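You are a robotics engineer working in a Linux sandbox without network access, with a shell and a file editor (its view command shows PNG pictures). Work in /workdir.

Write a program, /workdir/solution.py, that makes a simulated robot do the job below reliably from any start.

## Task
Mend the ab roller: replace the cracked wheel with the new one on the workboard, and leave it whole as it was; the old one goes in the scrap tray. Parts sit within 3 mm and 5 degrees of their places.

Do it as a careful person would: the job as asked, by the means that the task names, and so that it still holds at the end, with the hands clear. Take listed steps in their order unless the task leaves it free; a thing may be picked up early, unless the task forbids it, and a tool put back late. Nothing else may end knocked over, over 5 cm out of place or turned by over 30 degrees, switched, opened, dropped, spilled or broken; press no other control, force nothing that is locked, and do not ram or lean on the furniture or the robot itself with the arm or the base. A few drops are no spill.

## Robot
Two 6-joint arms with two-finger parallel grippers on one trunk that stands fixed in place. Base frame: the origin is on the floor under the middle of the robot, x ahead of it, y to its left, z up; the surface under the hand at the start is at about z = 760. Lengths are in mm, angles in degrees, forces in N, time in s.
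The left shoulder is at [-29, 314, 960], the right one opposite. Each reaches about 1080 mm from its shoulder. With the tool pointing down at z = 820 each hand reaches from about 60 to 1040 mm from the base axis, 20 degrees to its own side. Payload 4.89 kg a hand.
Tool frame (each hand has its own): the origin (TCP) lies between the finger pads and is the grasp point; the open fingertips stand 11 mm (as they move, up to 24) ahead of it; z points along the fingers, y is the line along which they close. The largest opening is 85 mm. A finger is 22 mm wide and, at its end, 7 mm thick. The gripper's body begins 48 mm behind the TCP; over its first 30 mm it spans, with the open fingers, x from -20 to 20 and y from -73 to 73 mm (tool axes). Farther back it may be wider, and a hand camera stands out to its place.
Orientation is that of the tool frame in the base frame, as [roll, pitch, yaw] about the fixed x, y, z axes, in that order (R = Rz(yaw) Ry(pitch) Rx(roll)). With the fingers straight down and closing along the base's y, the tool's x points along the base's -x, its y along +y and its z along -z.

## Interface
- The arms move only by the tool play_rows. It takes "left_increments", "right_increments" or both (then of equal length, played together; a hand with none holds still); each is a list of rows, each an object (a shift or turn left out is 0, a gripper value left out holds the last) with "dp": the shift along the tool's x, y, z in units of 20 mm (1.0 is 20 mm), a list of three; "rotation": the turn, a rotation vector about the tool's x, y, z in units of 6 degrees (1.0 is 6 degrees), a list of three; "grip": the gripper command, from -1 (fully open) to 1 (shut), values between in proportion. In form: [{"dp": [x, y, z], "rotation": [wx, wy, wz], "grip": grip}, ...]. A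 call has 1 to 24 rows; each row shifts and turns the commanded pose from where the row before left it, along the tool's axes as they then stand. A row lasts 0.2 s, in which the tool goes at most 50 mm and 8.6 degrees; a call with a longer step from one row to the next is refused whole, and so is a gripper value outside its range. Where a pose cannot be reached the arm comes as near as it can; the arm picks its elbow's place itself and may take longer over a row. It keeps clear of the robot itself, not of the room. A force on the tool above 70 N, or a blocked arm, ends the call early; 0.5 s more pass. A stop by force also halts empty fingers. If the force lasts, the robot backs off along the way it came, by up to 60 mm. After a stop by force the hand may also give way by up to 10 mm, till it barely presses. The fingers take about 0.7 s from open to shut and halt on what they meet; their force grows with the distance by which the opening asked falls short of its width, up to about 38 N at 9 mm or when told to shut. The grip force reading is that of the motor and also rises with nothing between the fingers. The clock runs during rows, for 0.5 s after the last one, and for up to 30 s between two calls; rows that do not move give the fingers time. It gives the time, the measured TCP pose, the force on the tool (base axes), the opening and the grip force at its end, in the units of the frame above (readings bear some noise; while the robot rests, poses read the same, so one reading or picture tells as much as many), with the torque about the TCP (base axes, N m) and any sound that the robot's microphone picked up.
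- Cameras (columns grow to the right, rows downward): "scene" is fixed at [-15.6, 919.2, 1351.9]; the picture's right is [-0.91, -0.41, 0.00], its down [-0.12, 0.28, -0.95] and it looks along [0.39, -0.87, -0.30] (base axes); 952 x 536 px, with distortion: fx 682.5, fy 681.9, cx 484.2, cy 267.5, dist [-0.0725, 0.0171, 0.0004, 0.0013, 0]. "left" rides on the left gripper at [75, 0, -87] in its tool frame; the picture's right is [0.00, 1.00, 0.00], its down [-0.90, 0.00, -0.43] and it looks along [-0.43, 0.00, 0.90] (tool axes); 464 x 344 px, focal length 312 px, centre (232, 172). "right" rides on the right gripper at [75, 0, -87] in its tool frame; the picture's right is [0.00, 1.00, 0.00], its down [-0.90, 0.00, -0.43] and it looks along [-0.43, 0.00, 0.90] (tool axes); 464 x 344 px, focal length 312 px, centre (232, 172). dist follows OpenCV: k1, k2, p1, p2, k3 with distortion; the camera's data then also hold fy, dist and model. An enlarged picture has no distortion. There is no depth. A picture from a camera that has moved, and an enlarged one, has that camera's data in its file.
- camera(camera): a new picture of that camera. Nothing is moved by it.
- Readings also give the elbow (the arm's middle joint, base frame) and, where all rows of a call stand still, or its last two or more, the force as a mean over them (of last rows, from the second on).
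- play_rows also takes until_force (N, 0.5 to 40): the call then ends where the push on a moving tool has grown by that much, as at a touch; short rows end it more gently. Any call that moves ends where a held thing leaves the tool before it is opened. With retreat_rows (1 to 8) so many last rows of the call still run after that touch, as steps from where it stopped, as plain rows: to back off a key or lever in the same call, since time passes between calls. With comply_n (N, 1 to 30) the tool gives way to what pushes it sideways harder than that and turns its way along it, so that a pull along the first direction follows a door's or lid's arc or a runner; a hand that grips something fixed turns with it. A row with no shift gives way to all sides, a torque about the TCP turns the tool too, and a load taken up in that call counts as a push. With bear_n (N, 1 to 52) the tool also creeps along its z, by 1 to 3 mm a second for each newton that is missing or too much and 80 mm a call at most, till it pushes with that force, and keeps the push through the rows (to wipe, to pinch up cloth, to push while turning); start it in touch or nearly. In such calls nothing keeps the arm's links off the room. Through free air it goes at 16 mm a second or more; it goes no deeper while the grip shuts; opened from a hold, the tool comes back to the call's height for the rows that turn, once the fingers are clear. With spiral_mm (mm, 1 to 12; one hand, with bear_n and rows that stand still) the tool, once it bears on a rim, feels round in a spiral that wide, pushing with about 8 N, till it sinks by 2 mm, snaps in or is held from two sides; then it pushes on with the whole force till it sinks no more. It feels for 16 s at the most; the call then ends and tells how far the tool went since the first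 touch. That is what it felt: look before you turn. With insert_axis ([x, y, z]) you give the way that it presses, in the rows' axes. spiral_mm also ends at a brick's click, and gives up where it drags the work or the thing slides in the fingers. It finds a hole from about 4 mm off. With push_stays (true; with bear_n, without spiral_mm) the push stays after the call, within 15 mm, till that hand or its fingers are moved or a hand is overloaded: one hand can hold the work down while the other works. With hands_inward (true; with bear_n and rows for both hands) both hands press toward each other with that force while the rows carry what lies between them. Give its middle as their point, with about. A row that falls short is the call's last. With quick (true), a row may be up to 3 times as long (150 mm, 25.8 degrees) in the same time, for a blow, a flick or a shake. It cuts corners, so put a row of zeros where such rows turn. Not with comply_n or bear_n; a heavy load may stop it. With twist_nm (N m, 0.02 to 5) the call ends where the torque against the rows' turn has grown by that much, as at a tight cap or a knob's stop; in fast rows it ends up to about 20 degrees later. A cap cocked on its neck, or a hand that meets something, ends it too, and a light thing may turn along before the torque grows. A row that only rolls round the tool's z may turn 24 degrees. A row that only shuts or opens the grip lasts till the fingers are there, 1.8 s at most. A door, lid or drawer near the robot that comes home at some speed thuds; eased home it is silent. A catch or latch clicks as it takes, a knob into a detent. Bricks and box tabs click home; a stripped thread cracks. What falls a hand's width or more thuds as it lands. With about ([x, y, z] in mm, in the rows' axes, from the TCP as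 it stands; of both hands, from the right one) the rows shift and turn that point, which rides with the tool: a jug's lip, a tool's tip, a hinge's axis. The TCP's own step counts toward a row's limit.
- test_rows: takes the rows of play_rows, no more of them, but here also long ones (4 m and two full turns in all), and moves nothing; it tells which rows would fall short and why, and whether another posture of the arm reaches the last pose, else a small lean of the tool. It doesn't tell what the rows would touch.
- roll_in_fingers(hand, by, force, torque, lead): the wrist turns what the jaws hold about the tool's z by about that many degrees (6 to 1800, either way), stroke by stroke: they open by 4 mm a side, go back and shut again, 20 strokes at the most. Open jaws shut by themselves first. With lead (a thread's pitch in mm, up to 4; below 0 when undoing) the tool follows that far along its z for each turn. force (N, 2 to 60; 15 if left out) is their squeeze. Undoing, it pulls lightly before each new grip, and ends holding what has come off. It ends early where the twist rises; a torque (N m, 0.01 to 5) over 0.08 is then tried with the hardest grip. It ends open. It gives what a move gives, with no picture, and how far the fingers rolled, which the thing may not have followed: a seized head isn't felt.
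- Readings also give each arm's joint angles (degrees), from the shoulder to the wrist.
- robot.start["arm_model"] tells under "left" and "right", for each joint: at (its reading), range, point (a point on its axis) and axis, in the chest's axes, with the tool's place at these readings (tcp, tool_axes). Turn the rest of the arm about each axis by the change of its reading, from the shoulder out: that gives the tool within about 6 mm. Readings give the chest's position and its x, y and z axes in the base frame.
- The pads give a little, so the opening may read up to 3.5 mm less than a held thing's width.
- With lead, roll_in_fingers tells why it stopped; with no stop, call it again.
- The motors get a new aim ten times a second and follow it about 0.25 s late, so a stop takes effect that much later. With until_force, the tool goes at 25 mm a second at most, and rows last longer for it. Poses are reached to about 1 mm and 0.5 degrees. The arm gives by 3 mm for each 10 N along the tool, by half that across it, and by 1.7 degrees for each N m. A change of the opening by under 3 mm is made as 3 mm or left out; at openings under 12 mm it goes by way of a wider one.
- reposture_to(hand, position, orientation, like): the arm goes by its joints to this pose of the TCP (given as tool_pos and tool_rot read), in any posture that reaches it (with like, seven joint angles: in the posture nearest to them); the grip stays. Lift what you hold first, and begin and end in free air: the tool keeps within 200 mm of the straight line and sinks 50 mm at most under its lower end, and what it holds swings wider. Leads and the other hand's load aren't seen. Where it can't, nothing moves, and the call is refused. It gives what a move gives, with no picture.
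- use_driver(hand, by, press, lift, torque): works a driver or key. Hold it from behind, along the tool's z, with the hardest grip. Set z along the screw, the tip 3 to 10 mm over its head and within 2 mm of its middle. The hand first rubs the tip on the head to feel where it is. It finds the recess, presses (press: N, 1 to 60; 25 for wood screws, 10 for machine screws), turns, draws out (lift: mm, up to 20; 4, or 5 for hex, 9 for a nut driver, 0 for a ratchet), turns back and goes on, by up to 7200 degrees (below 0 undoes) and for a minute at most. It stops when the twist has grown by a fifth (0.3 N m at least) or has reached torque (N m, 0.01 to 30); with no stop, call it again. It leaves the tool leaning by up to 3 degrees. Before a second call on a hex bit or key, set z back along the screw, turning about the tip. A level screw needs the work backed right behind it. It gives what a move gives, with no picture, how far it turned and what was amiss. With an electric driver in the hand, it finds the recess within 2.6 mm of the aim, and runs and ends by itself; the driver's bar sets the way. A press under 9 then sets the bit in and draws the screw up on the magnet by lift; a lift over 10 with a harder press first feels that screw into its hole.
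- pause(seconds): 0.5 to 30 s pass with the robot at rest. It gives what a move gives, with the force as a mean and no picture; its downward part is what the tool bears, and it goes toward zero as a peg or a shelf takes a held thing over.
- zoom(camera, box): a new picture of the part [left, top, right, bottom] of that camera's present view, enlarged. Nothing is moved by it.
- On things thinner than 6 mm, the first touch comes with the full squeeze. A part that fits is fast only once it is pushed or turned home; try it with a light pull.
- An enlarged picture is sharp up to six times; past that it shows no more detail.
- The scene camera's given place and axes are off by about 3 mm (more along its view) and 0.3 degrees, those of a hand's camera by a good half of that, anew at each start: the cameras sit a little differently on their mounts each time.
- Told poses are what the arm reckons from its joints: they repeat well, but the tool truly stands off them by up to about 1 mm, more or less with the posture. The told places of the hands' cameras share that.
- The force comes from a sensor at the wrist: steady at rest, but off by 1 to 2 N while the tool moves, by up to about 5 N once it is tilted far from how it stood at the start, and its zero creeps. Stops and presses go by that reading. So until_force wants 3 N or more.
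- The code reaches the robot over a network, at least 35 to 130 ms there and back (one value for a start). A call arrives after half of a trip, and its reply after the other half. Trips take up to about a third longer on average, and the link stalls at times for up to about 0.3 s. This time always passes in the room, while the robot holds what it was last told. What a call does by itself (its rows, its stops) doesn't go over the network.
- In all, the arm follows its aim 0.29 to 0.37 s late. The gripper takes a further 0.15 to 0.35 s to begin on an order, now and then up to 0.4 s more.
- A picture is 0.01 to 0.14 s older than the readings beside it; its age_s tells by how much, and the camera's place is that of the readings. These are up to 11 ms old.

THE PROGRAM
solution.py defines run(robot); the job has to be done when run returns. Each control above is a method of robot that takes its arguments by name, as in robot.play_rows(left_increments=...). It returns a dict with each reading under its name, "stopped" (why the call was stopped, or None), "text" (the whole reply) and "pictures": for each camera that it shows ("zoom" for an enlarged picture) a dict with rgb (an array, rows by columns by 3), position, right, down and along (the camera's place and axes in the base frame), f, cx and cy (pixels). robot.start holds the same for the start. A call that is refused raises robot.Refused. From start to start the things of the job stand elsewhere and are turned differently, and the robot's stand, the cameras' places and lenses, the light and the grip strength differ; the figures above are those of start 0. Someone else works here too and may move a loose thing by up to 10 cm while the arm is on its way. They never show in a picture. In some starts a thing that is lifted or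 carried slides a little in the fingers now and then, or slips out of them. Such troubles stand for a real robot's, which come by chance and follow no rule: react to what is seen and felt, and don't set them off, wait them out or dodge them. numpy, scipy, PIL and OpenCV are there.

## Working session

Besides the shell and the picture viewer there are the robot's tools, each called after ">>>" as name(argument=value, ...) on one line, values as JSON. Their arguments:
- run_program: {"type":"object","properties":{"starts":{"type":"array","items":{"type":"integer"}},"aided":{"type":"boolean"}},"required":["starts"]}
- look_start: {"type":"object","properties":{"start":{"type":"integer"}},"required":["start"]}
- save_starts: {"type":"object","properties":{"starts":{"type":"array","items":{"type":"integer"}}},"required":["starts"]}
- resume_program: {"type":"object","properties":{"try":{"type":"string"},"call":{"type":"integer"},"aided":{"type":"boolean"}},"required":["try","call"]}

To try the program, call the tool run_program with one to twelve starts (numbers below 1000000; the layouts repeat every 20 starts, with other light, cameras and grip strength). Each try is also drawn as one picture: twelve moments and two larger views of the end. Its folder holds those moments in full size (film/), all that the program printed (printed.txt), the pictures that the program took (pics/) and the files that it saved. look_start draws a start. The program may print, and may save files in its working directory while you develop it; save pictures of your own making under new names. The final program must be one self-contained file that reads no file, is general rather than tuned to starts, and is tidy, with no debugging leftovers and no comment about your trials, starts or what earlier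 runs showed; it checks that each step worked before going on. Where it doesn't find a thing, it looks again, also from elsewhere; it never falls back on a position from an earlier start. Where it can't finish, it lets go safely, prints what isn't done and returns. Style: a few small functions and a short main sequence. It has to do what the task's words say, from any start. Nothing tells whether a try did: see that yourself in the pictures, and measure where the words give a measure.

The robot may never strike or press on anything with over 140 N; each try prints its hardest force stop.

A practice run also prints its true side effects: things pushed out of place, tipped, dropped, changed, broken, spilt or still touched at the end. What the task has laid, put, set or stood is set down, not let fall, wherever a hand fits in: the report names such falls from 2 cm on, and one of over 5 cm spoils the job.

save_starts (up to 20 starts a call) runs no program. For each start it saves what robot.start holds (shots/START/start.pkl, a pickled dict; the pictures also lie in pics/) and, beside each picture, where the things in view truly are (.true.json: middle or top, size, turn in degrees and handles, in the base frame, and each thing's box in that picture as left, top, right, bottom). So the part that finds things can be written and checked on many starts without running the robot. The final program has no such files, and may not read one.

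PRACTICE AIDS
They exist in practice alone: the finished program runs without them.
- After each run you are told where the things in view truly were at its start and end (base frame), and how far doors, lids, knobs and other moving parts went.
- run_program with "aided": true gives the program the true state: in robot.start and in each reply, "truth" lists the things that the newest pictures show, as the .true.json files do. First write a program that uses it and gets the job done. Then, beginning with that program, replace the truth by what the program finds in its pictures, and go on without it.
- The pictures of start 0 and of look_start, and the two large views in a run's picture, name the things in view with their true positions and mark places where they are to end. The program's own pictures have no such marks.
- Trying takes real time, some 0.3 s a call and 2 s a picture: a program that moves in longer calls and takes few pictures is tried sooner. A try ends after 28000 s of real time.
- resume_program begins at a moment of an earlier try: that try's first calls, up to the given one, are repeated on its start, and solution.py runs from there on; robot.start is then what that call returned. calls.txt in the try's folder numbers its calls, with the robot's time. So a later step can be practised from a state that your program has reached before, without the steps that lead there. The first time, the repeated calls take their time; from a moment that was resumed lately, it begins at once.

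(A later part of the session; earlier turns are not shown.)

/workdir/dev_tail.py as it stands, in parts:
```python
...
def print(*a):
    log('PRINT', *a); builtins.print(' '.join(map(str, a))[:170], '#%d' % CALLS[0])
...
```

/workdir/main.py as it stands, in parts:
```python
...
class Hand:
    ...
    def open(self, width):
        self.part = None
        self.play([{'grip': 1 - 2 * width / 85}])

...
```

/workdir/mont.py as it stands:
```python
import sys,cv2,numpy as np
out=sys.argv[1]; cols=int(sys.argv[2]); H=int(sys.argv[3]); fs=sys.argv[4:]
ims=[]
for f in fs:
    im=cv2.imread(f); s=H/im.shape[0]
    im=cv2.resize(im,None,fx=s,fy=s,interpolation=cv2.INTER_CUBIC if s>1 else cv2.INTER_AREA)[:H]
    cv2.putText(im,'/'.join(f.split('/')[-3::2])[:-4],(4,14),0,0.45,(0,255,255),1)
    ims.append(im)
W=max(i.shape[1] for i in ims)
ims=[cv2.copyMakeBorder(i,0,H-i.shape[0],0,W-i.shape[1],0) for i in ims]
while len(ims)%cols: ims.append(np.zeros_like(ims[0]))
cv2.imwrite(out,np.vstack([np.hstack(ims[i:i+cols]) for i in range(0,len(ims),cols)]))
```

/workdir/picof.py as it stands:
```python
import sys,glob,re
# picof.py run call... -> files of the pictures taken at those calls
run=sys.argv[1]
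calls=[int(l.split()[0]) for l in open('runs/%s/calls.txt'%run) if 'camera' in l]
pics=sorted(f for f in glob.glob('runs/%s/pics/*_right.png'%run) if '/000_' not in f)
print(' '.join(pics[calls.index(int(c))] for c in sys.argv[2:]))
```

>>> run_program(starts=[35,36,37,38,39,40], aided=true)

```text
start 35: the program ran to its end; ended at 391 s after 244 calls; force stops 0; side effects: none; picture: runs/017_start35/film.png
truly, at the start (base frame, mm): wheel middle [625.0, -20.0, 814.0], turned -76.0 degrees; wheel middle [615.0, -205.0, 929.0], turned -90.0 degrees; roller grip middle [615.0, -205.0, 998.0], turned -90.0 degrees; cracked wheel middle [615.0, -205.0, 899.0], turned -90.0 degrees; scrap top [633.0, 172.0, 778.0], turned -90.0 degrees; roller axle middle [615.0, -205.0, 883.0], turned -90.0 degrees; grey latch tongue middle [773.0, -224.0, 904.0], turned to 0.0 degrees (shut 0.0, open 20.0); A-marked box front latch middle [783.0, -224.0, 911.0], turned to 165.0 degrees (shut 0.0, open 165.0); scrap tray middle [633.0, 172.0, 791.0], turned -90.0 degrees
truly, at the end (base frame, mm): wheel middle [615.0, -206.0, 899.0], turned -90.0 degrees; wheel middle [616.0, -205.0, 929.0], turned -90.0 degrees; roller grip middle [615.0, -206.0, 998.0], turned -90.0 degrees; cracked wheel middle [632.0, 171.0, 793.0], turned -90.0 degrees; scrap top [633.0, 172.0, 778.0], turned -90.0 degrees; A-marked box front latch middle [783.0, -224.0, 911.0], turned to 165.0 degrees (shut 0.0, open 165.0); grey latch tongue middle [773.0, -224.0, 904.0], turned to 0.0 degrees (shut 0.0, open 20.0); roller axle middle [615.0, -206.0, 883.0], turned -90.0 degrees
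truly, parts that move: grey latch tongue turns from 0 (shut) to 20 (open) degrees: 0 at the start, 0 to 0 on the way, 0 at the end; A-marked box front latch turns from 0 (shut) to 165 (open) degrees: 165 at the start, 165 to 165 on the way, 165 at the end; collar grip turns from 0 (shut) to 40 (open) degrees: -0 at the start, -0 to -0 on the way, -0 at the end; collar grip turns from 0 (shut) to 40 (open) degrees: -0 at the start, -0 to -0 on the way, -0 at the end; collar grip turns from 0 (shut) to 40 (open) degrees: -0 at the start, -0 to -0 on the way, -0 at the end; collar grip turns from 0 (shut) to 40 (open) degrees: -0 at the start, -0 to -0 on the way, -0 at the end; kitchen scale tare button slides from 0 (shut) to 2 (open) mm: -0 at the start, -0 to -0 on the way, -0 at the end
DROP good wheel row 13/15 tilt 0.44
    [('wheel', [625, -20, 814], 0), ('wheel', [617, -456, 781], 6), ('roller g', [719, -361, 827], 0), ('cracked ', [615, -206, 899], 0)]
Setback with the good wheel: it slipped out of the fingers #65
DROP new wheel row 3/10 tilt 0.30
    [('wheel', [643, -107, 802], 9), ('wheel', [615, -497, 775], 0), ('roller g', [719, -361, 827], 0), ('cracked ', [632, 171, 793], 0)]
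Setback with the new wheel: it slipped out of the fingers #148
The ab roller is mended. #244

start 36: the program ran to its end; ended at 215 s after 125 calls; force stops 5, the hardest at 102 N; side effects: none; picture: runs/017_start36/film.png
truly, at the start (base frame, mm): wheel middle [625.0, -70.0, 814.0], turned -76.0 degrees; wheel middle [615.0, -255.0, 929.0], turned -90.0 degrees; roller grip middle [615.0, -255.0, 998.0], turned -90.0 degrees; cracked wheel middle [615.0, -255.0, 899.0], turned -90.0 degrees; scrap top [633.0, 122.0, 778.0], turned -90.0 degrees; roller axle middle [615.0, -255.0, 883.0], turned -90.0 degrees; grey latch tongue middle [773.0, -274.0, 904.0], turned to 0.0 degrees (shut 0.0, open 20.0); A-marked box front latch middle [783.0, -274.0, 911.0], turned to 165.0 degrees (shut 0.0, open 165.0)
truly, at the end (base frame, mm): wheel middle [625.0, -70.0, 814.0], turned -76.0 degrees; wheel middle [601.0, -294.0, 982.0], turned 10.0 degrees; roller grip middle [720.0, -411.0, 827.0], turned -90.0 degrees; cracked wheel middle [615.0, -255.0, 900.0], turned -91.0 degrees; scrap top [633.0, 122.0, 778.0], turned -90.0 degrees; roller axle middle [615.0, -255.0, 883.0], turned -90.0 degrees; grey latch tongue middle [773.0, -274.0, 904.0], turned to 0.0 degrees (shut 0.0, open 20.0); A-marked box front latch middle [783.0, -274.0, 911.0], turned to 165.0 degrees (shut 0.0, open 165.0); workboard middle [645.0, -115.0, 798.0], turned -90.0 degrees; A-marked box middle [923.0, -274.0, 848.0], turned 0.0 degrees
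truly, parts that move: grey latch tongue turns from 0 (shut) to 20 (open) degrees: 0 at the start, 0 to 0 on the way, 0 at the end; A-marked box front latch turns from 0 (shut) to 165 (open) degrees: 165 at the start, 165 to 165 on the way, 165 at the end; collar grip turns from 0 (shut) to 40 (open) degrees: -0 at the start, -0 to -0 on the way, -0 at the end
DROP good wheel row 1/15 tilt 0.65
    [('wheel', [625, -70, 814], 0), ('wheel', [603, -296, 982], 93), ('roller g', [720, -411, 827], 0), ('cracked ', [615, -255, 900], 2)]
Setback with the good wheel: it slipped out of the fingers #65
Setback with the good wheel: stopped in row 3 (right hand): the force on the tool passed its limit at 102 N (the readings are from after the stop); the commanded pose is  #72
Setback with the good wheel: stopped in row 3 (right hand): the force on the tool passed its limit at 79 N (the readings are from after the stop); the commanded pose is n #79
Setback with the good wheel: stopped in row 3 (right hand): the force on the tool passed its limit at 79 N (the readings are from after the stop); the commanded pose is n #86
Setback with the good wheel: stopped in row 3 (right hand): the force on the tool passed its limit at 102 N (the readings are from after the stop); the commanded pose is  #99
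Setback with the good wheel: the good wheel is not to be seen #116
Setback with the good wheel: stopped in row 3 (right hand): the force on the tool passed its limit at 77 N (the readings are from after the stop); the commanded pose is n #123
Stopped: gave up on the good wheel. Not done: take the good wheel off, scrap the cracked wheel, fit the new wheel, refit the good wheel, refit the grip. #125

start 37: the program ran to its end; ended at 462 s after 272 calls; force stops 0; side effects: none; picture: runs/017_start37/film.png
truly, at the start (base frame, mm): wheel middle [475.0, 30.0, 814.0], turned -76.0 degrees; wheel middle [465.0, -155.0, 929.0], turned -90.0 degrees; roller grip middle [465.0, -155.0, 998.0], turned -90.0 degrees; cracked wheel middle [465.0, -155.0, 899.0], turned -90.0 degrees; scrap top [483.0, 222.0, 778.0], turned -90.0 degrees; roller axle middle [465.0, -155.0, 883.0], turned -90.0 degrees; A-marked box front latch middle [633.0, -174.0, 911.0], turned to 165.0 degrees (shut 0.0, open 165.0); grey latch tongue middle [623.0, -174.0, 904.0], turned to 0.0 degrees (shut 0.0, open 20.0); scrap tray middle [483.0, 222.0, 791.0], turned -90.0 degrees; workboard middle [495.0, -15.0, 798.0], turned -90.0 degrees
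truly, at the end (base frame, mm): wheel middle [464.0, -160.0, 899.0], turned -89.0 degrees; wheel middle [463.0, -160.0, 929.0], turned -90.0 degrees; roller grip middle [463.0, -160.0, 998.0], turned -89.0 degrees; cracked wheel middle [481.0, 216.0, 793.0], turned -90.0 degrees; scrap top [482.0, 218.0, 778.0], turned -90.0 degrees; A-marked box front latch middle [633.0, -174.0, 911.0], turned to 165.0 degrees (shut 0.0, open 165.0); grey latch tongue middle [623.0, -174.0, 904.0], turned to 0.0 degrees (shut 0.0, open 20.0); roller axle middle [463.0, -160.0, 883.0], turned -91.0 degrees; red gym shorts middle [502.0, 466.0, 790.0], its own corners (two of the hem, then the upper outer ends) [[458.0, 353.0, 785.0], [431.0, 468.0, 761.0], [578.0, 502.0, 762.0], [478.0, 332.0, 767.0]], the middle of its top edge [625.0, 431.0, 776.0], 19% lying open
truly, parts that move: A-marked box front latch turns from 0 (shut) to 165 (open) degrees: 165 at the start, 165 to 165 on the way, 165 at the end; grey latch tongue turns from 0 (shut) to 20 (open) degrees: 0 at the start, 0 to 0 on the way, 0 at the end; grey latch tongue turns from 0 (shut) to 20 (open) degrees: 0 at the start, 0 to 0 on the way, 0 at the end; grey latch tongue turns from 0 (shut) to 20 (open) degrees: 0 at the start, 0 to 0 on the way, 0 at the end; collar grip turns from 0 (shut) to 40 (open) degrees: -0 at the start, -0 to -0 on the way, -0 at the end; collar grip turns from 0 (shut) to 40 (open) degrees: -0 at the start, -0 to -0 on the way, -0 at the end; collar grip turns from 0 (shut) to 40 (open) degrees: -0 at the start, -0 to -0 on the way, -0 at the end; collar grip turns from 0 (shut) to 40 (open) degrees: -0 at the start, -0 to -0 on the way, -0 at the end
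DROP good wheel row 6/15 tilt 0.74
    [('wheel', [475, 30, 814], 0), ('wheel', [472, -289, 789], 0), ('roller g', [571, -311, 827], 0), ('cracked ', [465, -154, 899], 0)]
Setback with the good wheel: it slipped out of the fingers #70
Setback with the cracked wheel: it slipped out of the fingers #116
DROP new wheel row 5/10 tilt 0.02
    [('wheel', [472, -68, 822], 29), ('wheel', [465, -446, 775], 0), ('roller g', [571, -311, 827], 0), ('cracked ', [482, 220, 793], 0)]
Setback with the new wheel: it slipped out of the fingers #175
The ab roller is mended. #272

start 38: the program ran to its end; ended at 455 s after 271 calls; force stops 0; side effects: none; picture: runs/017_start38/film.png
truly, at the start (base frame, mm): wheel middle [475.0, 30.0, 814.0], turned -76.0 degrees; wheel middle [465.0, -155.0, 929.0], turned -90.0 degrees; roller grip middle [465.0, -155.0, 998.0], turned -90.0 degrees; cracked wheel middle [465.0, -155.0, 899.0], turned -90.0 degrees; scrap top [483.0, 222.0, 778.0], turned -90.0 degrees; A-marked box front latch middle [633.0, -173.0, 911.0], turned to 165.0 degrees (shut 0.0, open 165.0); grey latch tongue middle [623.0, -173.0, 904.0], turned to 0.0 degrees (shut 0.0, open 20.0); roller axle middle [465.0, -155.0, 883.0], turned -90.0 degrees
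truly, at the end (base frame, mm): wheel middle [465.0, -155.0, 899.0], turned -90.0 degrees; wheel middle [465.0, -156.0, 929.0], turned -90.0 degrees; roller grip middle [465.0, -156.0, 998.0], turned -88.0 degrees; cracked wheel middle [483.0, 221.0, 793.0], turned -90.0 degrees; scrap top [483.0, 222.0, 778.0], turned -90.0 degrees; A-marked box front latch middle [633.0, -173.0, 911.0], turned to 165.0 degrees (shut 0.0, open 165.0); grey latch tongue middle [623.0, -173.0, 904.0], turned to 0.0 degrees (shut 0.0, open 20.0); roller axle middle [465.0, -156.0, 883.0], turned -91.0 degrees; red gym shorts middle [502.0, 466.0, 790.0], its own corners (two of the hem, then the upper outer ends) [[458.0, 354.0, 785.0], [431.0, 468.0, 761.0], [578.0, 502.0, 762.0], [478.0, 332.0, 767.0]], the middle of its top edge [625.0, 432.0, 776.0], 19% lying open
truly, parts that move: A-marked box front latch turns from 0 (shut) to 165 (open) degrees: 165 at the start, 165 to 165 on the way, 165 at the end; grey latch tongue turns from 0 (shut) to 20 (open) degrees: 0 at the start, 0 to 0 on the way, 0 at the end; grey latch tongue turns from 0 (shut) to 20 (open) degrees: 0 at the start, 0 to 0 on the way, 0 at the end; grey latch tongue turns from 0 (shut) to 20 (open) degrees: 0 at the start, 0 to 0 on the way, 0 at the end; kitchen scale tare button slides from 0 (shut) to 2 (open) mm: -0 at the start, -0 to -0 on the way, -0 at the end
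DROP good wheel row 8/15 tilt 0.23
    [('wheel', [475, 30, 814], 0), ('wheel', [465, -323, 789], 0), ('roller g', [570, -310, 827], 0), ('cracked ', [464, -155, 899], 0)]
Setback with the good wheel: it slipped out of the fingers #71
DROP new wheel row 1/10 tilt 0.46
    [('wheel', [467, -21, 803], 12), ('wheel', [464, -444, 775], 0), ('roller g', [570, -310, 827], 0), ('cracked ', [483, 221, 793], 0)]
Setback with the new wheel: it slipped out of the fingers #155
Setback with the grip: stopped in row 8 (right hand): the held thing left the tool; the commanded pose is now the measured one #230
The ab roller is mended. #271

start 39: the program ran to its end; ended at 292 s after 155 calls; force stops 1, the hardest at 96 N; side effects: none; picture: runs/017_start39/film.png
truly, at the start (base frame, mm): wheel middle [575.0, -70.0, 814.0], turned -76.0 degrees; wheel middle [565.0, -255.0, 929.0], turned -90.0 degrees; roller grip middle [565.0, -255.0, 998.0], turned -90.0 degrees; cracked wheel middle [565.0, -255.0, 899.0], turned -90.0 degrees; scrap top [583.0, 122.0, 778.0], turned -90.0 degrees; scrap tray middle [583.0, 122.0, 791.0], turned -90.0 degrees; roller axle middle [565.0, -255.0, 883.0], turned -90.0 degrees
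truly, at the end (base frame, mm): wheel middle [575.0, -70.0, 814.0], turned -76.0 degrees; wheel middle [556.0, -298.0, 982.0], turned 25.0 degrees; roller grip middle [669.0, -411.0, 827.0], turned -90.0 degrees; cracked wheel middle [565.0, -255.0, 900.0], turned -89.0 degrees; scrap top [583.0, 122.0, 778.0], turned -90.0 degrees; scrap tray middle [583.0, 122.0, 791.0], turned -90.0 degrees; roller leaflet middle [854.0, 69.0, 893.0], turned -85.0 degrees; workboard middle [595.0, -115.0, 798.0], turned -90.0 degrees; roller axle middle [565.0, -255.0, 883.0], turned -90.0 degrees; grey latch tongue middle [723.0, -273.0, 904.0], turned to 0.0 degrees (shut 0.0, open 20.0); A-marked box front latch middle [733.0, -273.0, 911.0], turned to 165.0 degrees (shut 0.0, open 165.0); red gym shorts middle [602.0, 366.0, 790.0], its own corners (two of the hem, then the upper outer ends) [[558.0, 254.0, 785.0], [531.0, 368.0, 761.0], [678.0, 402.0, 762.0], [578.0, 232.0, 767.0]], the middle of its top edge [725.0, 332.0, 776.0], 19% lying open
truly, parts that move: A-marked box front latch turns from 0 (shut) to 165 (open) degrees: 165 at the start, 165 to 165 on the way, 165 at the end; grey latch tongue turns from 0 (shut) to 20 (open) degrees: 0 at the start, 0 to 0 on the way, 0 at the end
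DROP good wheel row 1/15 tilt 0.59
    [('wheel', [575, -70, 814], 0), ('wheel', [557, -298, 982], 92), ('roller g', [669, -411, 827], 0), ('cracked ', [566, -255, 900], 2)]
Setback with the good wheel: it slipped out of the fingers #63
Setback with the good wheel: stopped in row 3 (right hand): the force on the tool passed its limit at 96 N (the readings are from after the stop); the commanded pose is n #70
Setback with the good wheel: the good wheel is not to be seen #87
Setback with the good wheel: the good wheel is not to be seen #104
Setback with the good wheel: the good wheel is not to be seen #120
Setback with the good wheel: the good wheel is not to be seen #137
Setback with the good wheel: the good wheel is not to be seen #154
Stopped: gave up on the good wheel. Not done: take the good wheel off, scrap the cracked wheel, fit the new wheel, refit the good wheel, refit the grip. #155

start 40: the program ran to its end; ended at 295 s after 173 calls; force stops 6, the hardest at 76 N; side effects: ab wheel old was dropped, not set down; picture: runs/017_start40/film.png
truly, at the start (base frame, mm): wheel middle [475.0, -170.0, 814.0], turned -76.0 degrees; wheel middle [465.0, -355.0, 929.0], turned -90.0 degrees; roller grip middle [465.0, -355.0, 998.0], turned -90.0 degrees; cracked wheel middle [465.0, -355.0, 899.0], turned -90.0 degrees; scrap top [483.0, 22.0, 778.0], turned -90.0 degrees; roller axle middle [465.0, -355.0, 883.0], turned -90.0 degrees; grey latch tongue middle [623.0, -374.0, 904.0], turned to 0.0 degrees (shut 0.0, open 20.0); A-marked box front latch middle [633.0, -374.0, 911.0], turned to 165.0 degrees (shut 0.0, open 165.0); scrap tray middle [483.0, 22.0, 791.0], turned -90.0 degrees
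truly, at the end (base frame, mm): wheel middle [473.0, -176.0, 821.0], turned -70.0 degrees; wheel middle [463.0, -641.0, 775.0], turned -91.0 degrees; roller grip middle [570.0, -510.0, 827.0], turned -90.0 degrees; cracked wheel middle [461.0, -246.0, 818.0], turned -71.0 degrees; scrap top [483.0, 22.0, 778.0], turned -90.0 degrees; roller axle middle [464.0, -355.0, 883.0], turned -95.0 degrees; grey latch tongue middle [623.0, -374.0, 904.0], turned to 0.0 degrees (shut 0.0, open 20.0); A-marked box front latch middle [633.0, -374.0, 911.0], turned to 165.0 degrees (shut 0.0, open 165.0); workboard middle [495.0, -215.0, 798.0], turned -90.0 degrees; A-marked box middle [773.0, -374.0, 848.0], turned 0.0 degrees
truly, parts that move: grey latch tongue turns from 0 (shut) to 20 (open) degrees: 0 at the start, 0 to 0 on the way, 0 at the end; A-marked box front latch turns from 0 (shut) to 165 (open) degrees: 165 at the start, 165 to 165 on the way, 165 at the end
DROP cracked wheel row 10/20 tilt 0.24
    [('wheel', [473, -176, 821], 25), ('wheel', [463, -641, 775], 0), ('roller g', [570, -510, 827], 0), ('cracked ', [461, -246, 818], 25)]
Setback with the cracked wheel: it slipped out of the fingers #104
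Setback with the cracked wheel: stopped in row 5 (right hand): the force on the tool passed its limit at 70 N (the readings are from after the stop); the commanded pose i #117
Setback with the cracked wheel: stopped in row 5 (right hand): the force on the tool passed its limit at 70 N (the readings are from after the stop); the commanded pose i #128
Setback with the cracked wheel: stopped in row 5 (right hand): the force on the tool passed its limit at 76 N (the readings are from after the stop); the commanded pose i #139
Setback with the cracked wheel: stopped in row 5 (right hand): the force on the tool passed its limit at 70 N (the readings are from after the stop); the commanded pose i #150
Setback with the cracked wheel: stopped in row 5 (right hand): the force on the tool passed its limit at 70 N (the readings are from after the stop); the commanded pose i #160
Setback with the cracked wheel: stopped in row 5 (right hand): the force on the tool passed its limit at 70 N (the readings are from after the stop); the commanded pose i #171
Stopped: gave up on the cracked wheel. Not done: scrap the cracked wheel, fit the new wheel, refit the good wheel, refit the grip. #173
```

```bash
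cd /workdir && sed -n '/#226 /,/#252 /p' runs/017_start38/log.txt | cut -c1-190 | grep -v picture; echo; sed -n '/#106 /,/#124 /p' runs/017_start37/log.txt | cut -c1-190 | grep -v picture
```

```text
    refine [ 569.6 -308.6  827.9] y90.0 t0.0 s1.59 err [-0.4  1.4  0.9] truth y-90.0 t0
  #227 r n18  {'until_force': 8} -> t388 [568.8, -308.1, 845.8] [-179.9, -0.1, -90.0] F[0.9, 0.7, 0.6] w69.4 
  #228 r n1 1.0  -> t390 [568.9, -308.0, 845.9] [-179.9, -0.1, -90.0] F[1.0, 0.1, 1.3] w34.6 
    refine [ 568.8 -308.7  828.2] y90.0 t0.3 s1.44 err [-0.2  1.3  1.2] truth y-90.0 t1
put grip
  #230 r n16   -> t392 [568.5, -307.8, 963.1] [-179.7, -0.1, -90.0] F[0.6, 0.3, -0.1] w17.3 stopped in row 8 (right hand): the held thing left the tool; the commanded pose is now the measure
PRINT Setback with the grip: stopped in row 8 (right hand): the held thing left the tool; the commanded pose is now the measured one
let_go grip
put grip
  #231 r n9   -> t395 [568.4, -307.8, 1085.3] [-179.7, -0.1, -90.0] F[1.3, 0.7, 1.5] w0.0 
  #232 r n1 -0.6470588235294117  -> t397 [568.5, -307.8, 1085.2] [-179.7, -0.1, -90.0] F[1.6, 0.7, 1.0] w70.7 
  #233 r n1   -> t398 [568.5, -307.9, 1105.0] [-179.7, -0.1, -90.0] F[-0.1, 0.1, 0.8] w70.7 
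on_seat grip
  #234 r n5   -> t400 [465.0, -154.2, 1104.7] [-179.6, -0.3, -90.0] F[0.7, -0.4, 1.5] w70.7 
  #235 r n8  {'until_force': 8} -> t402 [465.2, -154.3, 1068.6] [179.6, 0.1, -90.0] F[1.0, 0.0, 2.0] w70.7 
    refine [ 465.  -154.4  989.8] y-90.0 t0.0 s1.48 err [ -1.    0.6 106.8] truth y-91.0 t0
take grip
  #237 r n1 -0.6470588235294117  -> t403 [465.3, -154.3, 1068.6] [179.6, 0.1, -90.0] F[0.8, 0.0, 1.7] w70.7 
  #238 r n1   -> t404 [465.2, -154.3, 1104.6] [179.6, 0.1, -90.0] F[0.1, -0.2, 0.0] w70.7 
  #239 r n6   -> t406 [568.4, -334.1, 1105.2] [-179.9, 0.3, -90.0] F[0.4, -0.2, 1.2] w70.7 
    search grip [ 567.6 -308.1  827.6] y90.0 t0.0 s1.61 err [-1.4  1.9  0.6] truth y-88.0 t0 0.7s
  #241 r n1   -> t408 [567.8, -307.8, 1104.1] [179.9, -0.1, -90.0] F[0.1, 0.1, 1.7] w70.7 
  #242 r n4   -> t410 [567.5, -308.0, 983.9] [180.0, 0.1, -90.0] F[0.3, 0.1, 1.4] w70.7 
  #243 r n11  {'until_force': 8} -> t413 [567.8, -308.3, 933.4] [180.0, 0.1, -90.0] F[0.7, 0.2, 0.5] w70.7 
  #244 r n3   -> t414 [567.8, -308.3, 933.5] [-179.9, 0.1, -90.0] F[0.6, 0.3, 0.8] w70.7 
    refine [ 568.1 -308.5  827.5] y90.0 t0.0 s1.57 err [-0.9  1.5  0.5] truth y-88.0 t0
  #246 r n18  {'until_force': 8} -> t419 [567.7, -308.6, 845.1] [179.8, -0.5, -89.9] F[0.6, 0.4, 1.8] w70.7 
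  #247 r n1 1.0  -> t420 [567.8, -308.7, 845.1] [179.8, -0.4, -89.9] F[0.0, -0.1, 1.9] w35.2 
    refine [ 567.6 -309.   828.1] y90.0 t0.2 s1.45 err [-0.4  1.   1.1] truth y-88.0 t0
put grip
  #249 r n16   -> t424 [566.4, -308.4, 1084.7] [179.8, -0.4, -89.9] F[0.7, -0.2, 0.5] w35.2 
  #250 r n10   -> t427 [464.9, -154.8, 1085.4] [179.7, -0.2, -90.0] F[0.8, -1.1, 0.8] w35.2 
    refine [ 465.  -155.  1069.7] y90.0 t0.7 s1.05 err [-0.   1.   1.7] truth y-88.0 t0
  #252 r n4  {'until_force': 8} -> t429 [465.8, -153.6, 1066.6] [179.5, -0.8, -90.0] F[0.1, -1.2, 0.1] w35.2 

  #106 r n2   -> t190 [466.0, -195.6, 1107.1] [179.9, 0.3, 91.7] F[0.4, 0.4, 1.2] w22.1 
  #107 r n3   -> t191 [465.4, -196.7, 1014.8] [-179.8, -0.2, 92.2] F[0.6, 0.0, 0.8] w22.1 
  #108 r n11  {'until_force': 8} -> t194 [465.2, -196.4, 964.9] [180.0, 0.0, 91.8] F[-0.1, 0.5, 0.6] w22.1 
  #109 r n3   -> t196 [465.3, -196.4, 965.0] [180.0, 0.0, 91.8] F[-0.2, 0.4, 0.2] w22.1 
    refine [ 464.3 -154.3  901.5] y-88.3 t0.4 s0.97 err [-0.7  1.7  2.5] truth y-88.0 t0
  #111 r n10  {'until_force': 8} -> t198 [465.2, -196.9, 916.0] [180.0, 0.0, 91.8] F[0.0, 0.1, 0.7] w22.1 
  #112 r n1 1.0  -> t200 [465.2, -197.0, 916.0] [-180.0, 0.0, 91.3] F[1.1, 0.0, 0.5] w6.1 
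    refine [ 463.9 -154.1  901.9] y-88.9 t0.5 s0.82 err [-1.1  1.9  2.9] truth y-89.0 t0
put cracked wheel
  #114 r n2   -> t202 [464.9, -197.2, 941.6] [-180.0, 0.1, 91.3] F[0.1, -0.2, -1.9] w6.1 
  #115 r n3   -> t203 [465.0, -197.1, 941.6] [-180.0, 0.1, 91.3] F[-0.3, 0.1, -1.4] w6.1 
    load 1.6
  #116 r n2   -> t204 [465.9, -196.6, 968.7] [179.9, 0.0, 91.3] F[-0.3, 0.4, -0.4] w0.0 stopped in row 2 (right hand): the held thing left the tool; the commanded pose is now the measured on
PRINT Setback with the cracked wheel: it slipped out of the fingers
let_go cracked wheel
  #117 r n1 0.48235294117647054  -> t206 [465.9, -196.6, 968.6] [179.9, 0.0, 91.3] F[-0.2, 0.6, -0.5] w22.1 
  #118 r n7   -> t208 [465.0, -196.7, 1106.8] [179.9, 0.0, 91.3] F[0.7, 0.2, 0.1] w22.1 
  #119 r n12   -> t211 [480.4, 247.5, 1106.7] [-179.9, 0.2, 90.3] F[-0.3, -0.1, -0.1] w22.1 
    search scrap tray [480.1 222.6 778.9] y-90.2 t0.0 s1.61 err [-2.9  0.6  0.9] truth y-90.0 tNone 2.5s
    search scrap tray [480.  222.6 778.5] y-90.3 t0.0 s1.56 err [-3.   0.6  0.5] truth y-90.0 tNone 3.2s
take cracked wheel
  #122 r n1 0.48235294117647054  -> t217 [480.5, 247.6, 1106.6] [-179.9, 0.1, 90.3] F[0.1, -0.2, -0.7] w22.1 
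  #123 r n10   -> t220 [462.2, -128.0, 1105.5] [-179.9, -0.1, 89.8] F[-0.3, 0.6, -0.1] w22.1 
```

```bash
cd /workdir && sed -n '/#104 /,/#119 /p' runs/017_start40/log.txt | cut -c1-190 | grep -v picture; echo; sed -n '/#65 /,/#74 /p' runs/017_start36/log.txt | cut -c1-190 | grep -v picture; ls runs/017_start40/film runs/017_start36/film | tr '\n' ' '; python3 mont.py /tmp/m1.png 2 400 runs/017_start36/film/04* runs/017_start36/film/05* runs/017_start40/film/07* runs/017_start40/film/08*
```

```text
runs/017_start36/film: 00_0s.png 01_21s.png 02_38s.png 03_58s.png 04_78s.png 05_91s.png 06_109s.png 07_121s.png 08_144s.png 09_169s.png 10_193s.png 11_215s.png  runs/017_start40/film: 00_0s.png 01_19s.png 02_40s.png 03_61s.png 04_81s.png 05_99s.png 06_130s.png 07_157s.png 08_178s.png 09_211s.png 10_251s.png 11_295s.png 
```

View /tmp/m1.png

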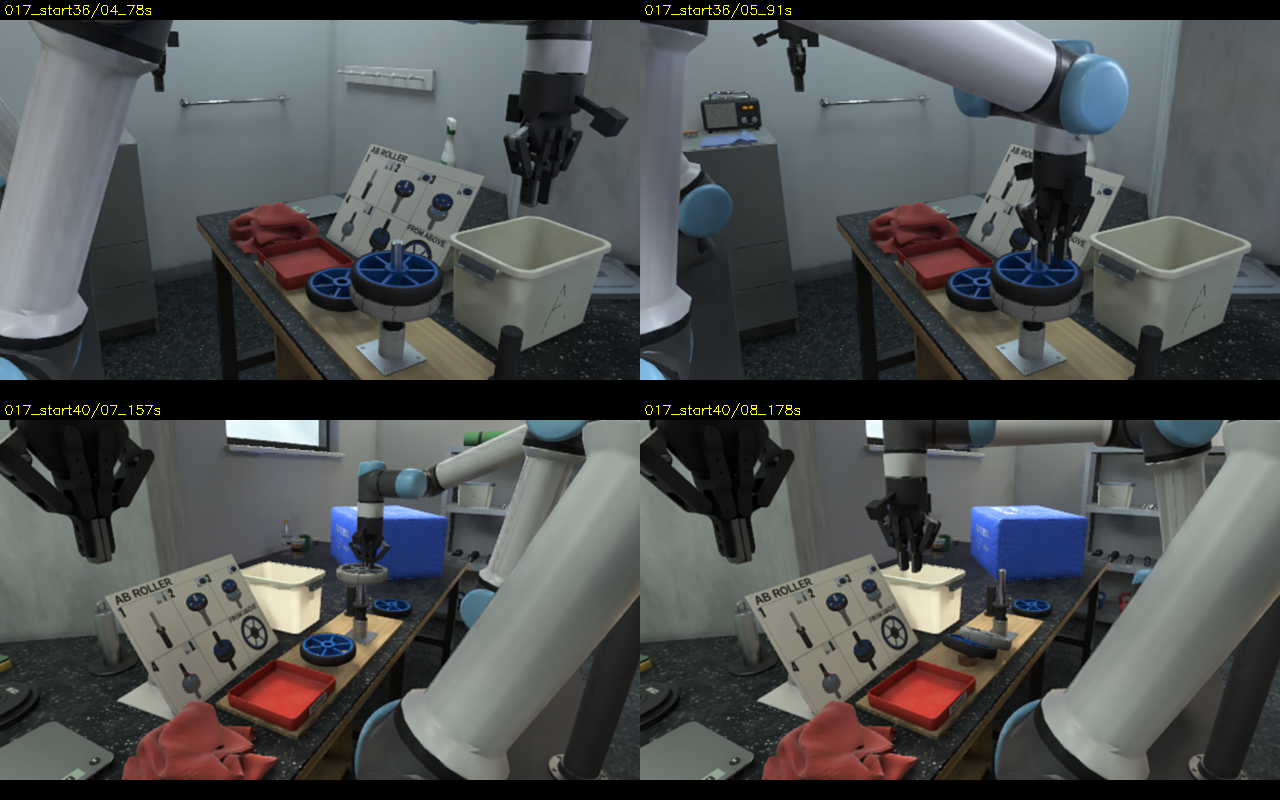

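```bash
cd /workdir && grep -n -m1 -A26 "PRINT Setback" runs/017_start40/log.txt | cut -c1-190 | grep -v picture; echo; grep -m1 -A16 "PRINT Setback" runs/017_start36/log.txt | cut -c1-190 | grep -v picture; echo;  grep -A34 "PRINT Setback with the new" runs/017_start37/log.txt | cut -c1-190 | grep -v picture; python3 mont.py /tmp/m1.png 2 400 runs/017_start36/film/07* runs/017_start36/film/11* $(python3 picof.py 017_start36 70) $(python3 picof.py 017_start40 114)
```

```text
148:PRINT Setback with the cracked wheel: it slipped out of the fingers
149-let_go cracked wheel
150-  #105 r n1 0.48235294117647054  -> t168 [477.4, -171.6, 1036.5] [-179.9, 0.3, 89.7] F[0.0, 0.0, 0.5] w22.1 
151-  #106 r n4   -> t170 [476.8, -171.8, 1099.8] [-180.0, 0.2, 89.7] F[0.3, 0.4, -0.1] w22.1 
152-  #107 r n6   -> t172 [483.8, 48.2, 1099.6] [-180.0, -0.1, 89.7] F[0.2, 0.5, 0.5] w22.1 
154-    search scrap tray [483.7  20.  774.4] y-89.7 t0.0 s1.80 err [ 0.7 -2.  -3.6] truth y-90.0 tNone 3.3s
155-  #109 r n1   -> t175 [484.3, 44.7, 1100.6] [179.9, -0.2, 90.2] F[0.2, 0.5, 0.7] w22.1 
157-    search scrap tray [483.5  23.2 777.6] y-89.8 t0.0 s1.65 err [ 0.5  1.2 -0.4] truth y-90.0 tNone 2.3s
158-take cracked wheel
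159-  #111 r n1 0.48235294117647054  -> t178 [484.2, 44.6, 1100.7] [179.9, -0.2, 90.2] F[0.2, 0.4, 1.0] w22.1 
160-  #112 r n4   -> t180 [478.1, -103.3, 1100.3] [-180.0, 0.1, 90.2] F[-0.1, 0.7, 0.0] w22.1 
162-    search cracked wheel None   2.1s
163-  #114 r n4   -> t183 [477.7, -234.4, 1099.5] [-179.9, -0.1, 89.7] F[-0.2, 0.8, 0.1] w22.1 
165-    search cracked wheel [ 463.5 -249.8  810.7] y-70.3 t25.5 s1.10 err [ 2.5 -3.8 -7.3] truth y-71.0 t25 3.0s
166-  #116 r n5   -> t188 [471.4, -312.6, 1100.1] [166.5, -21.9, 109.6] F[-0.1, 0.8, 0.3] w22.1 
167-  #117 r n5   -> t189 [470.5, -312.2, 949.3] [166.6, -21.9, 109.9] F[-2.7, 2.2, 4.8] w22.1 stopped in row 5 (right hand): the force on the tool passed its limit at 70 N (the readings are
168-PRINT Setback with the cracked wheel: stopped in row 5 (right hand): the force on the tool passed its limit at 70 N (the readings are from after the stop); the commanded pose is now the 
169-let_go cracked wheel
170-  #118 r n1 0.48235294117647054  -> t190 [470.4, -312.3, 950.0] [166.5, -22.3, 110.1] F[-0.2, 0.4, 0.2] w22.1 
171-  #119 r n8   -> t193 [470.6, -312.0, 1099.9] [166.5, -22.2, 110.1] F[0.0, 0.5, -0.3] w22.1 
172-  #120 r n10   -> t196 [483.0, 47.6, 1099.2] [-179.7, -0.1, 90.2] F[-0.5, 0.1, 0.0] w22.1 
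174-    search scrap tray [483.5  19.7 773.5] y-89.8 t0.0 s1.81 err [ 0.5 -2.3 -4.5] truth y-90.0 tNone 1.9s

PRINT Setback with the good wheel: it slipped out of the fingers
let_go good wheel
  #66 r n1 0.48235294117647054  -> t114 [614.3, -354.5, 1051.0] [179.9, 0.4, 89.6] F[0.2, 0.3, 0.2] w22.0 
  #67 r n3   -> t116 [613.4, -354.6, 1106.1] [179.8, 0.4, 89.6] F[0.2, 0.2, -0.9] w22.0 
take good wheel
  #68 r n1 0.48235294117647054  -> t117 [613.5, -354.6, 1106.0] [179.9, 0.4, 89.6] F[0.2, 0.2, -1.0] w22.0 
  #69 r n2   -> t118 [613.5, -287.4, 1106.1] [-180.0, -0.2, 90.1] F[0.0, -0.3, 0.2] w22.0 
    search good wheel [ 612.9 -253.9  900.8] y-88.4 t1.0 s0.82 err [-2.1  1.1  0.8] truth y-89.0 t2 1.8s
  #71 r n1   -> t121 [613.6, -296.3, 1106.3] [-180.0, -0.3, 91.5] F[-0.1, 0.2, 0.5] w22.0 
  #72 r n3   -> t123 [622.4, -296.8, 1076.6] [177.2, -0.4, 91.3] F[0.2, -0.3, 6.0] w20.3 stopped in row 3 (right hand): the force on the tool passed its limit at 102 N (the readings are from
PRINT Setback with the good wheel: stopped in row 3 (right hand): the force on the tool passed its limit at 102 N (the readings are from after the stop); the commanded pose is now the measur
let_go good wheel
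  #73 r n1 0.48235294117647054  -> t124 [623.4, -296.9, 1077.9] [177.5, -0.1, 91.4] F[0.3, -0.1, 4.1] w22.9 
  #74 r n2   -> t126 [623.2, -296.8, 1104.4] [177.5, 0.0, 91.4] F[0.4, 0.3, -0.3] w21.5 
take good wheel
  #75 r n1 0.48235294117647054  -> t127 [623.2, -296.8, 1104.5] [177.5, 0.0, 91.4] F[0.3, 0.3, -0.3] w21.5 

PRINT Setback with the new wheel: it slipped out of the fingers
let_go new wheel
  #176 r n1 0.48235294117647054  -> t306 [472.4, -139.2, 1044.8] [-179.9, 0.1, 98.7] F[0.2, 0.6, 0.1] w22.1 
  #177 r n4   -> t308 [472.3, -139.1, 1107.2] [-179.9, 0.1, 98.7] F[0.5, 0.7, -0.2] w22.1 
on_seat new wheel
  #178 r n2   -> t309 [465.1, -194.7, 1107.3] [-180.0, -0.2, 90.0] F[0.1, 0.1, 0.4] w22.1 
  #179 r n1   -> t310 [465.2, -194.7, 1078.0] [-179.9, 0.0, 90.1] F[0.1, 0.7, 0.7] w22.1 
  #180 r n10  {'until_force': 8} -> t313 [463.3, -195.0, 1028.7] [179.9, 0.2, 90.0] F[0.2, -0.2, 0.3] w22.1 
    refine [ 464.1 -156.5  991.6] y-90.0 t0.0 s1.49 err [ -0.9   0.5 107.6] truth y-91.0 t1
take new wheel
  #182 r n1 0.48235294117647054  -> t314 [463.1, -195.0, 1028.8] [179.8, 0.3, 90.0] F[0.1, -0.3, 0.7] w22.1 
  #183 r n2   -> t316 [463.4, -195.2, 1106.7] [179.7, 0.3, 90.0] F[0.7, 0.3, 0.1] w22.1 
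  #184 r n4   -> t317 [464.9, -72.2, 1107.0] [-179.8, 0.3, 90.0] F[0.3, -0.1, 0.2] w22.1 
    search new wheel [472. -63. 825.] y-82.2 t14.2 s1.07 err [-0.  5.  3.] truth y-81.0 t29 1.9s
  #186 r n3   -> t320 [482.0, -88.8, 1106.7] [-174.4, 12.7, 98.1] F[0.0, 0.0, -0.4] w22.1 
  #187 r n5   -> t322 [481.9, -88.2, 946.2] [-174.2, 12.9, 97.6] F[-0.2, -0.1, -0.1] w22.1 
  #188 r n10  {'until_force': 8} -> t325 [482.4, -88.7, 896.8] [-174.3, 13.2, 97.8] F[0.5, 0.8, 0.0] w22.1 
  #189 r n3   -> t327 [482.4, -88.7, 896.9] [-174.3, 13.1, 97.8] F[0.4, 0.6, -0.4] w22.1 
    refine [472.4 -64.5 822.2] y-82.2 t19.6 s0.66 err [0.4 3.5 0.2] truth y-81.0 t29
  #191 r n10  {'until_force': 8} -> t330 [478.0, -99.8, 848.9] [-176.4, 19.3, 97.9] F[0.0, 0.5, -0.2] w22.1 
  #192 r n1 1.0  -> t331 [478.0, -99.9, 849.1] [-176.5, 19.3, 97.8] F[-0.6, -0.1, 0.8] w6.1 
    refine [472.1 -65.3 823.9] y-81.8 t29.0 s1.03 err [-0.9  2.7  1.9] truth y-82.0 t29
put new wheel
  #194 r n14   -> t335 [477.1, -99.2, 1056.7] [-176.4, 19.4, 97.9] F[0.0, 0.1, -2.6] w6.1 
  #195 r n6   -> t338 [465.3, -198.3, 1037.1] [179.9, -9.4, 90.3] F[0.1, 0.6, -0.6] w6.1 
    refine [ 464.7 -155.4 1031.9] y-89.9 t0.0 s0.95 err [-1.3  1.6  2.9] truth y-90.0 t0
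  #197 r n4  {'until_force': 8} -> t340 [464.4, -199.9, 1019.9] [-180.0, -9.4, 90.3] F[-0.2, 0.2, -0.7] w6.1 
    refine [ 463.9 -156.8 1014.7] y-89.8 t0.1 s0.97 err [-0.1  1.2  3.7] truth y-90.0 t0
lower new wheelTraceback (most recent call last):
  File "/workdir/picof.py", line 6, in <module>
    print(' '.join(pics[calls.index(int(c))] for c in sys.argv[2:]))
          ~~~~~~~~^^^^^^^^^^^^^^^^^^^^^^^^^^^^^^^^^^^^^^^^^^^^^^^^^
  File "/workdir/picof.py", line 6, in <genexpr>
    print(' '.join(pics[calls.index(int(c))] for c in sys.argv[2:]))
                        ~~~~~~~~~~~^^^^^^^^
ValueError: 114 is not in list
```

```bash
cd /workdir && cat > picof.py <<'EOF'
import sys,glob,re
def pics_of(run):
    calls=[int(l.split()[0]) for l in open('runs/%s/calls.txt'%run) if 'camera' in l]
    pics=sorted(f for f in glob.glob('runs/%s/pics/*.png'%run) if '/000_' not in f)
    return dict(zip(calls,pics))
if __name__=='__main__':
    d=pics_of(sys.argv[1]); print(' '.join(d[int(c)] for c in sys.argv[2:]))
EOF
python3 - <<'EOF'
from picof import pics_of
for r,a,b in (('017_start39',62,88),('017_start36',64,118),('017_start40',104,118),('017_start37',175,194),('016_start32',66,80),('017_start35',148,165),('017_start38',155,172)):
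    print(r,[(c,f.split('/')[-1][4:5]) for c,f in pics_of(r).items() if a<=c<=b])
EOF
nproc; python3 mont.py /tmp/m1.png 4 300 $(python3 picof.py 017_start39 68 75 77 79 81 83 85 87) $(python3 picof.py 017_start40 113 115)  $(python3 picof.py 017_start37 185 190) || true
```

```text
017_start39 [(63, 's'), (68, 'r'), (75, 'r'), (77, 'r'), (79, 'r'), (81, 'r'), (83, 'r'), (85, 'r'), (87, 'r')]
017_start36 [(65, 's'), (70, 'r'), (77, 'r'), (84, 'r'), (91, 'r'), (93, 'r'), (95, 'r'), (97, 'r'), (104, 'r'), (106, 'r'), (108, 'r'), (110, 'r'), (112, 'r'), (114, 'r'), (116, 'r')]
017_start40 [(104, 's'), (108, 'r'), (110, 'r'), (113, 'r'), (115, 'r')]
017_start37 [(175, 's'), (181, 'r'), (185, 'r'), (190, 'r'), (193, 'r')]
016_start32 [(69, 'r'), (77, 'r')]
017_start35 [(148, 's'), (154, 'r'), (158, 'r'), (163, 'r')]
017_start38 [(155, 's'), (161, 'r'), (165, 'r'), (170, 'r')]
2
```

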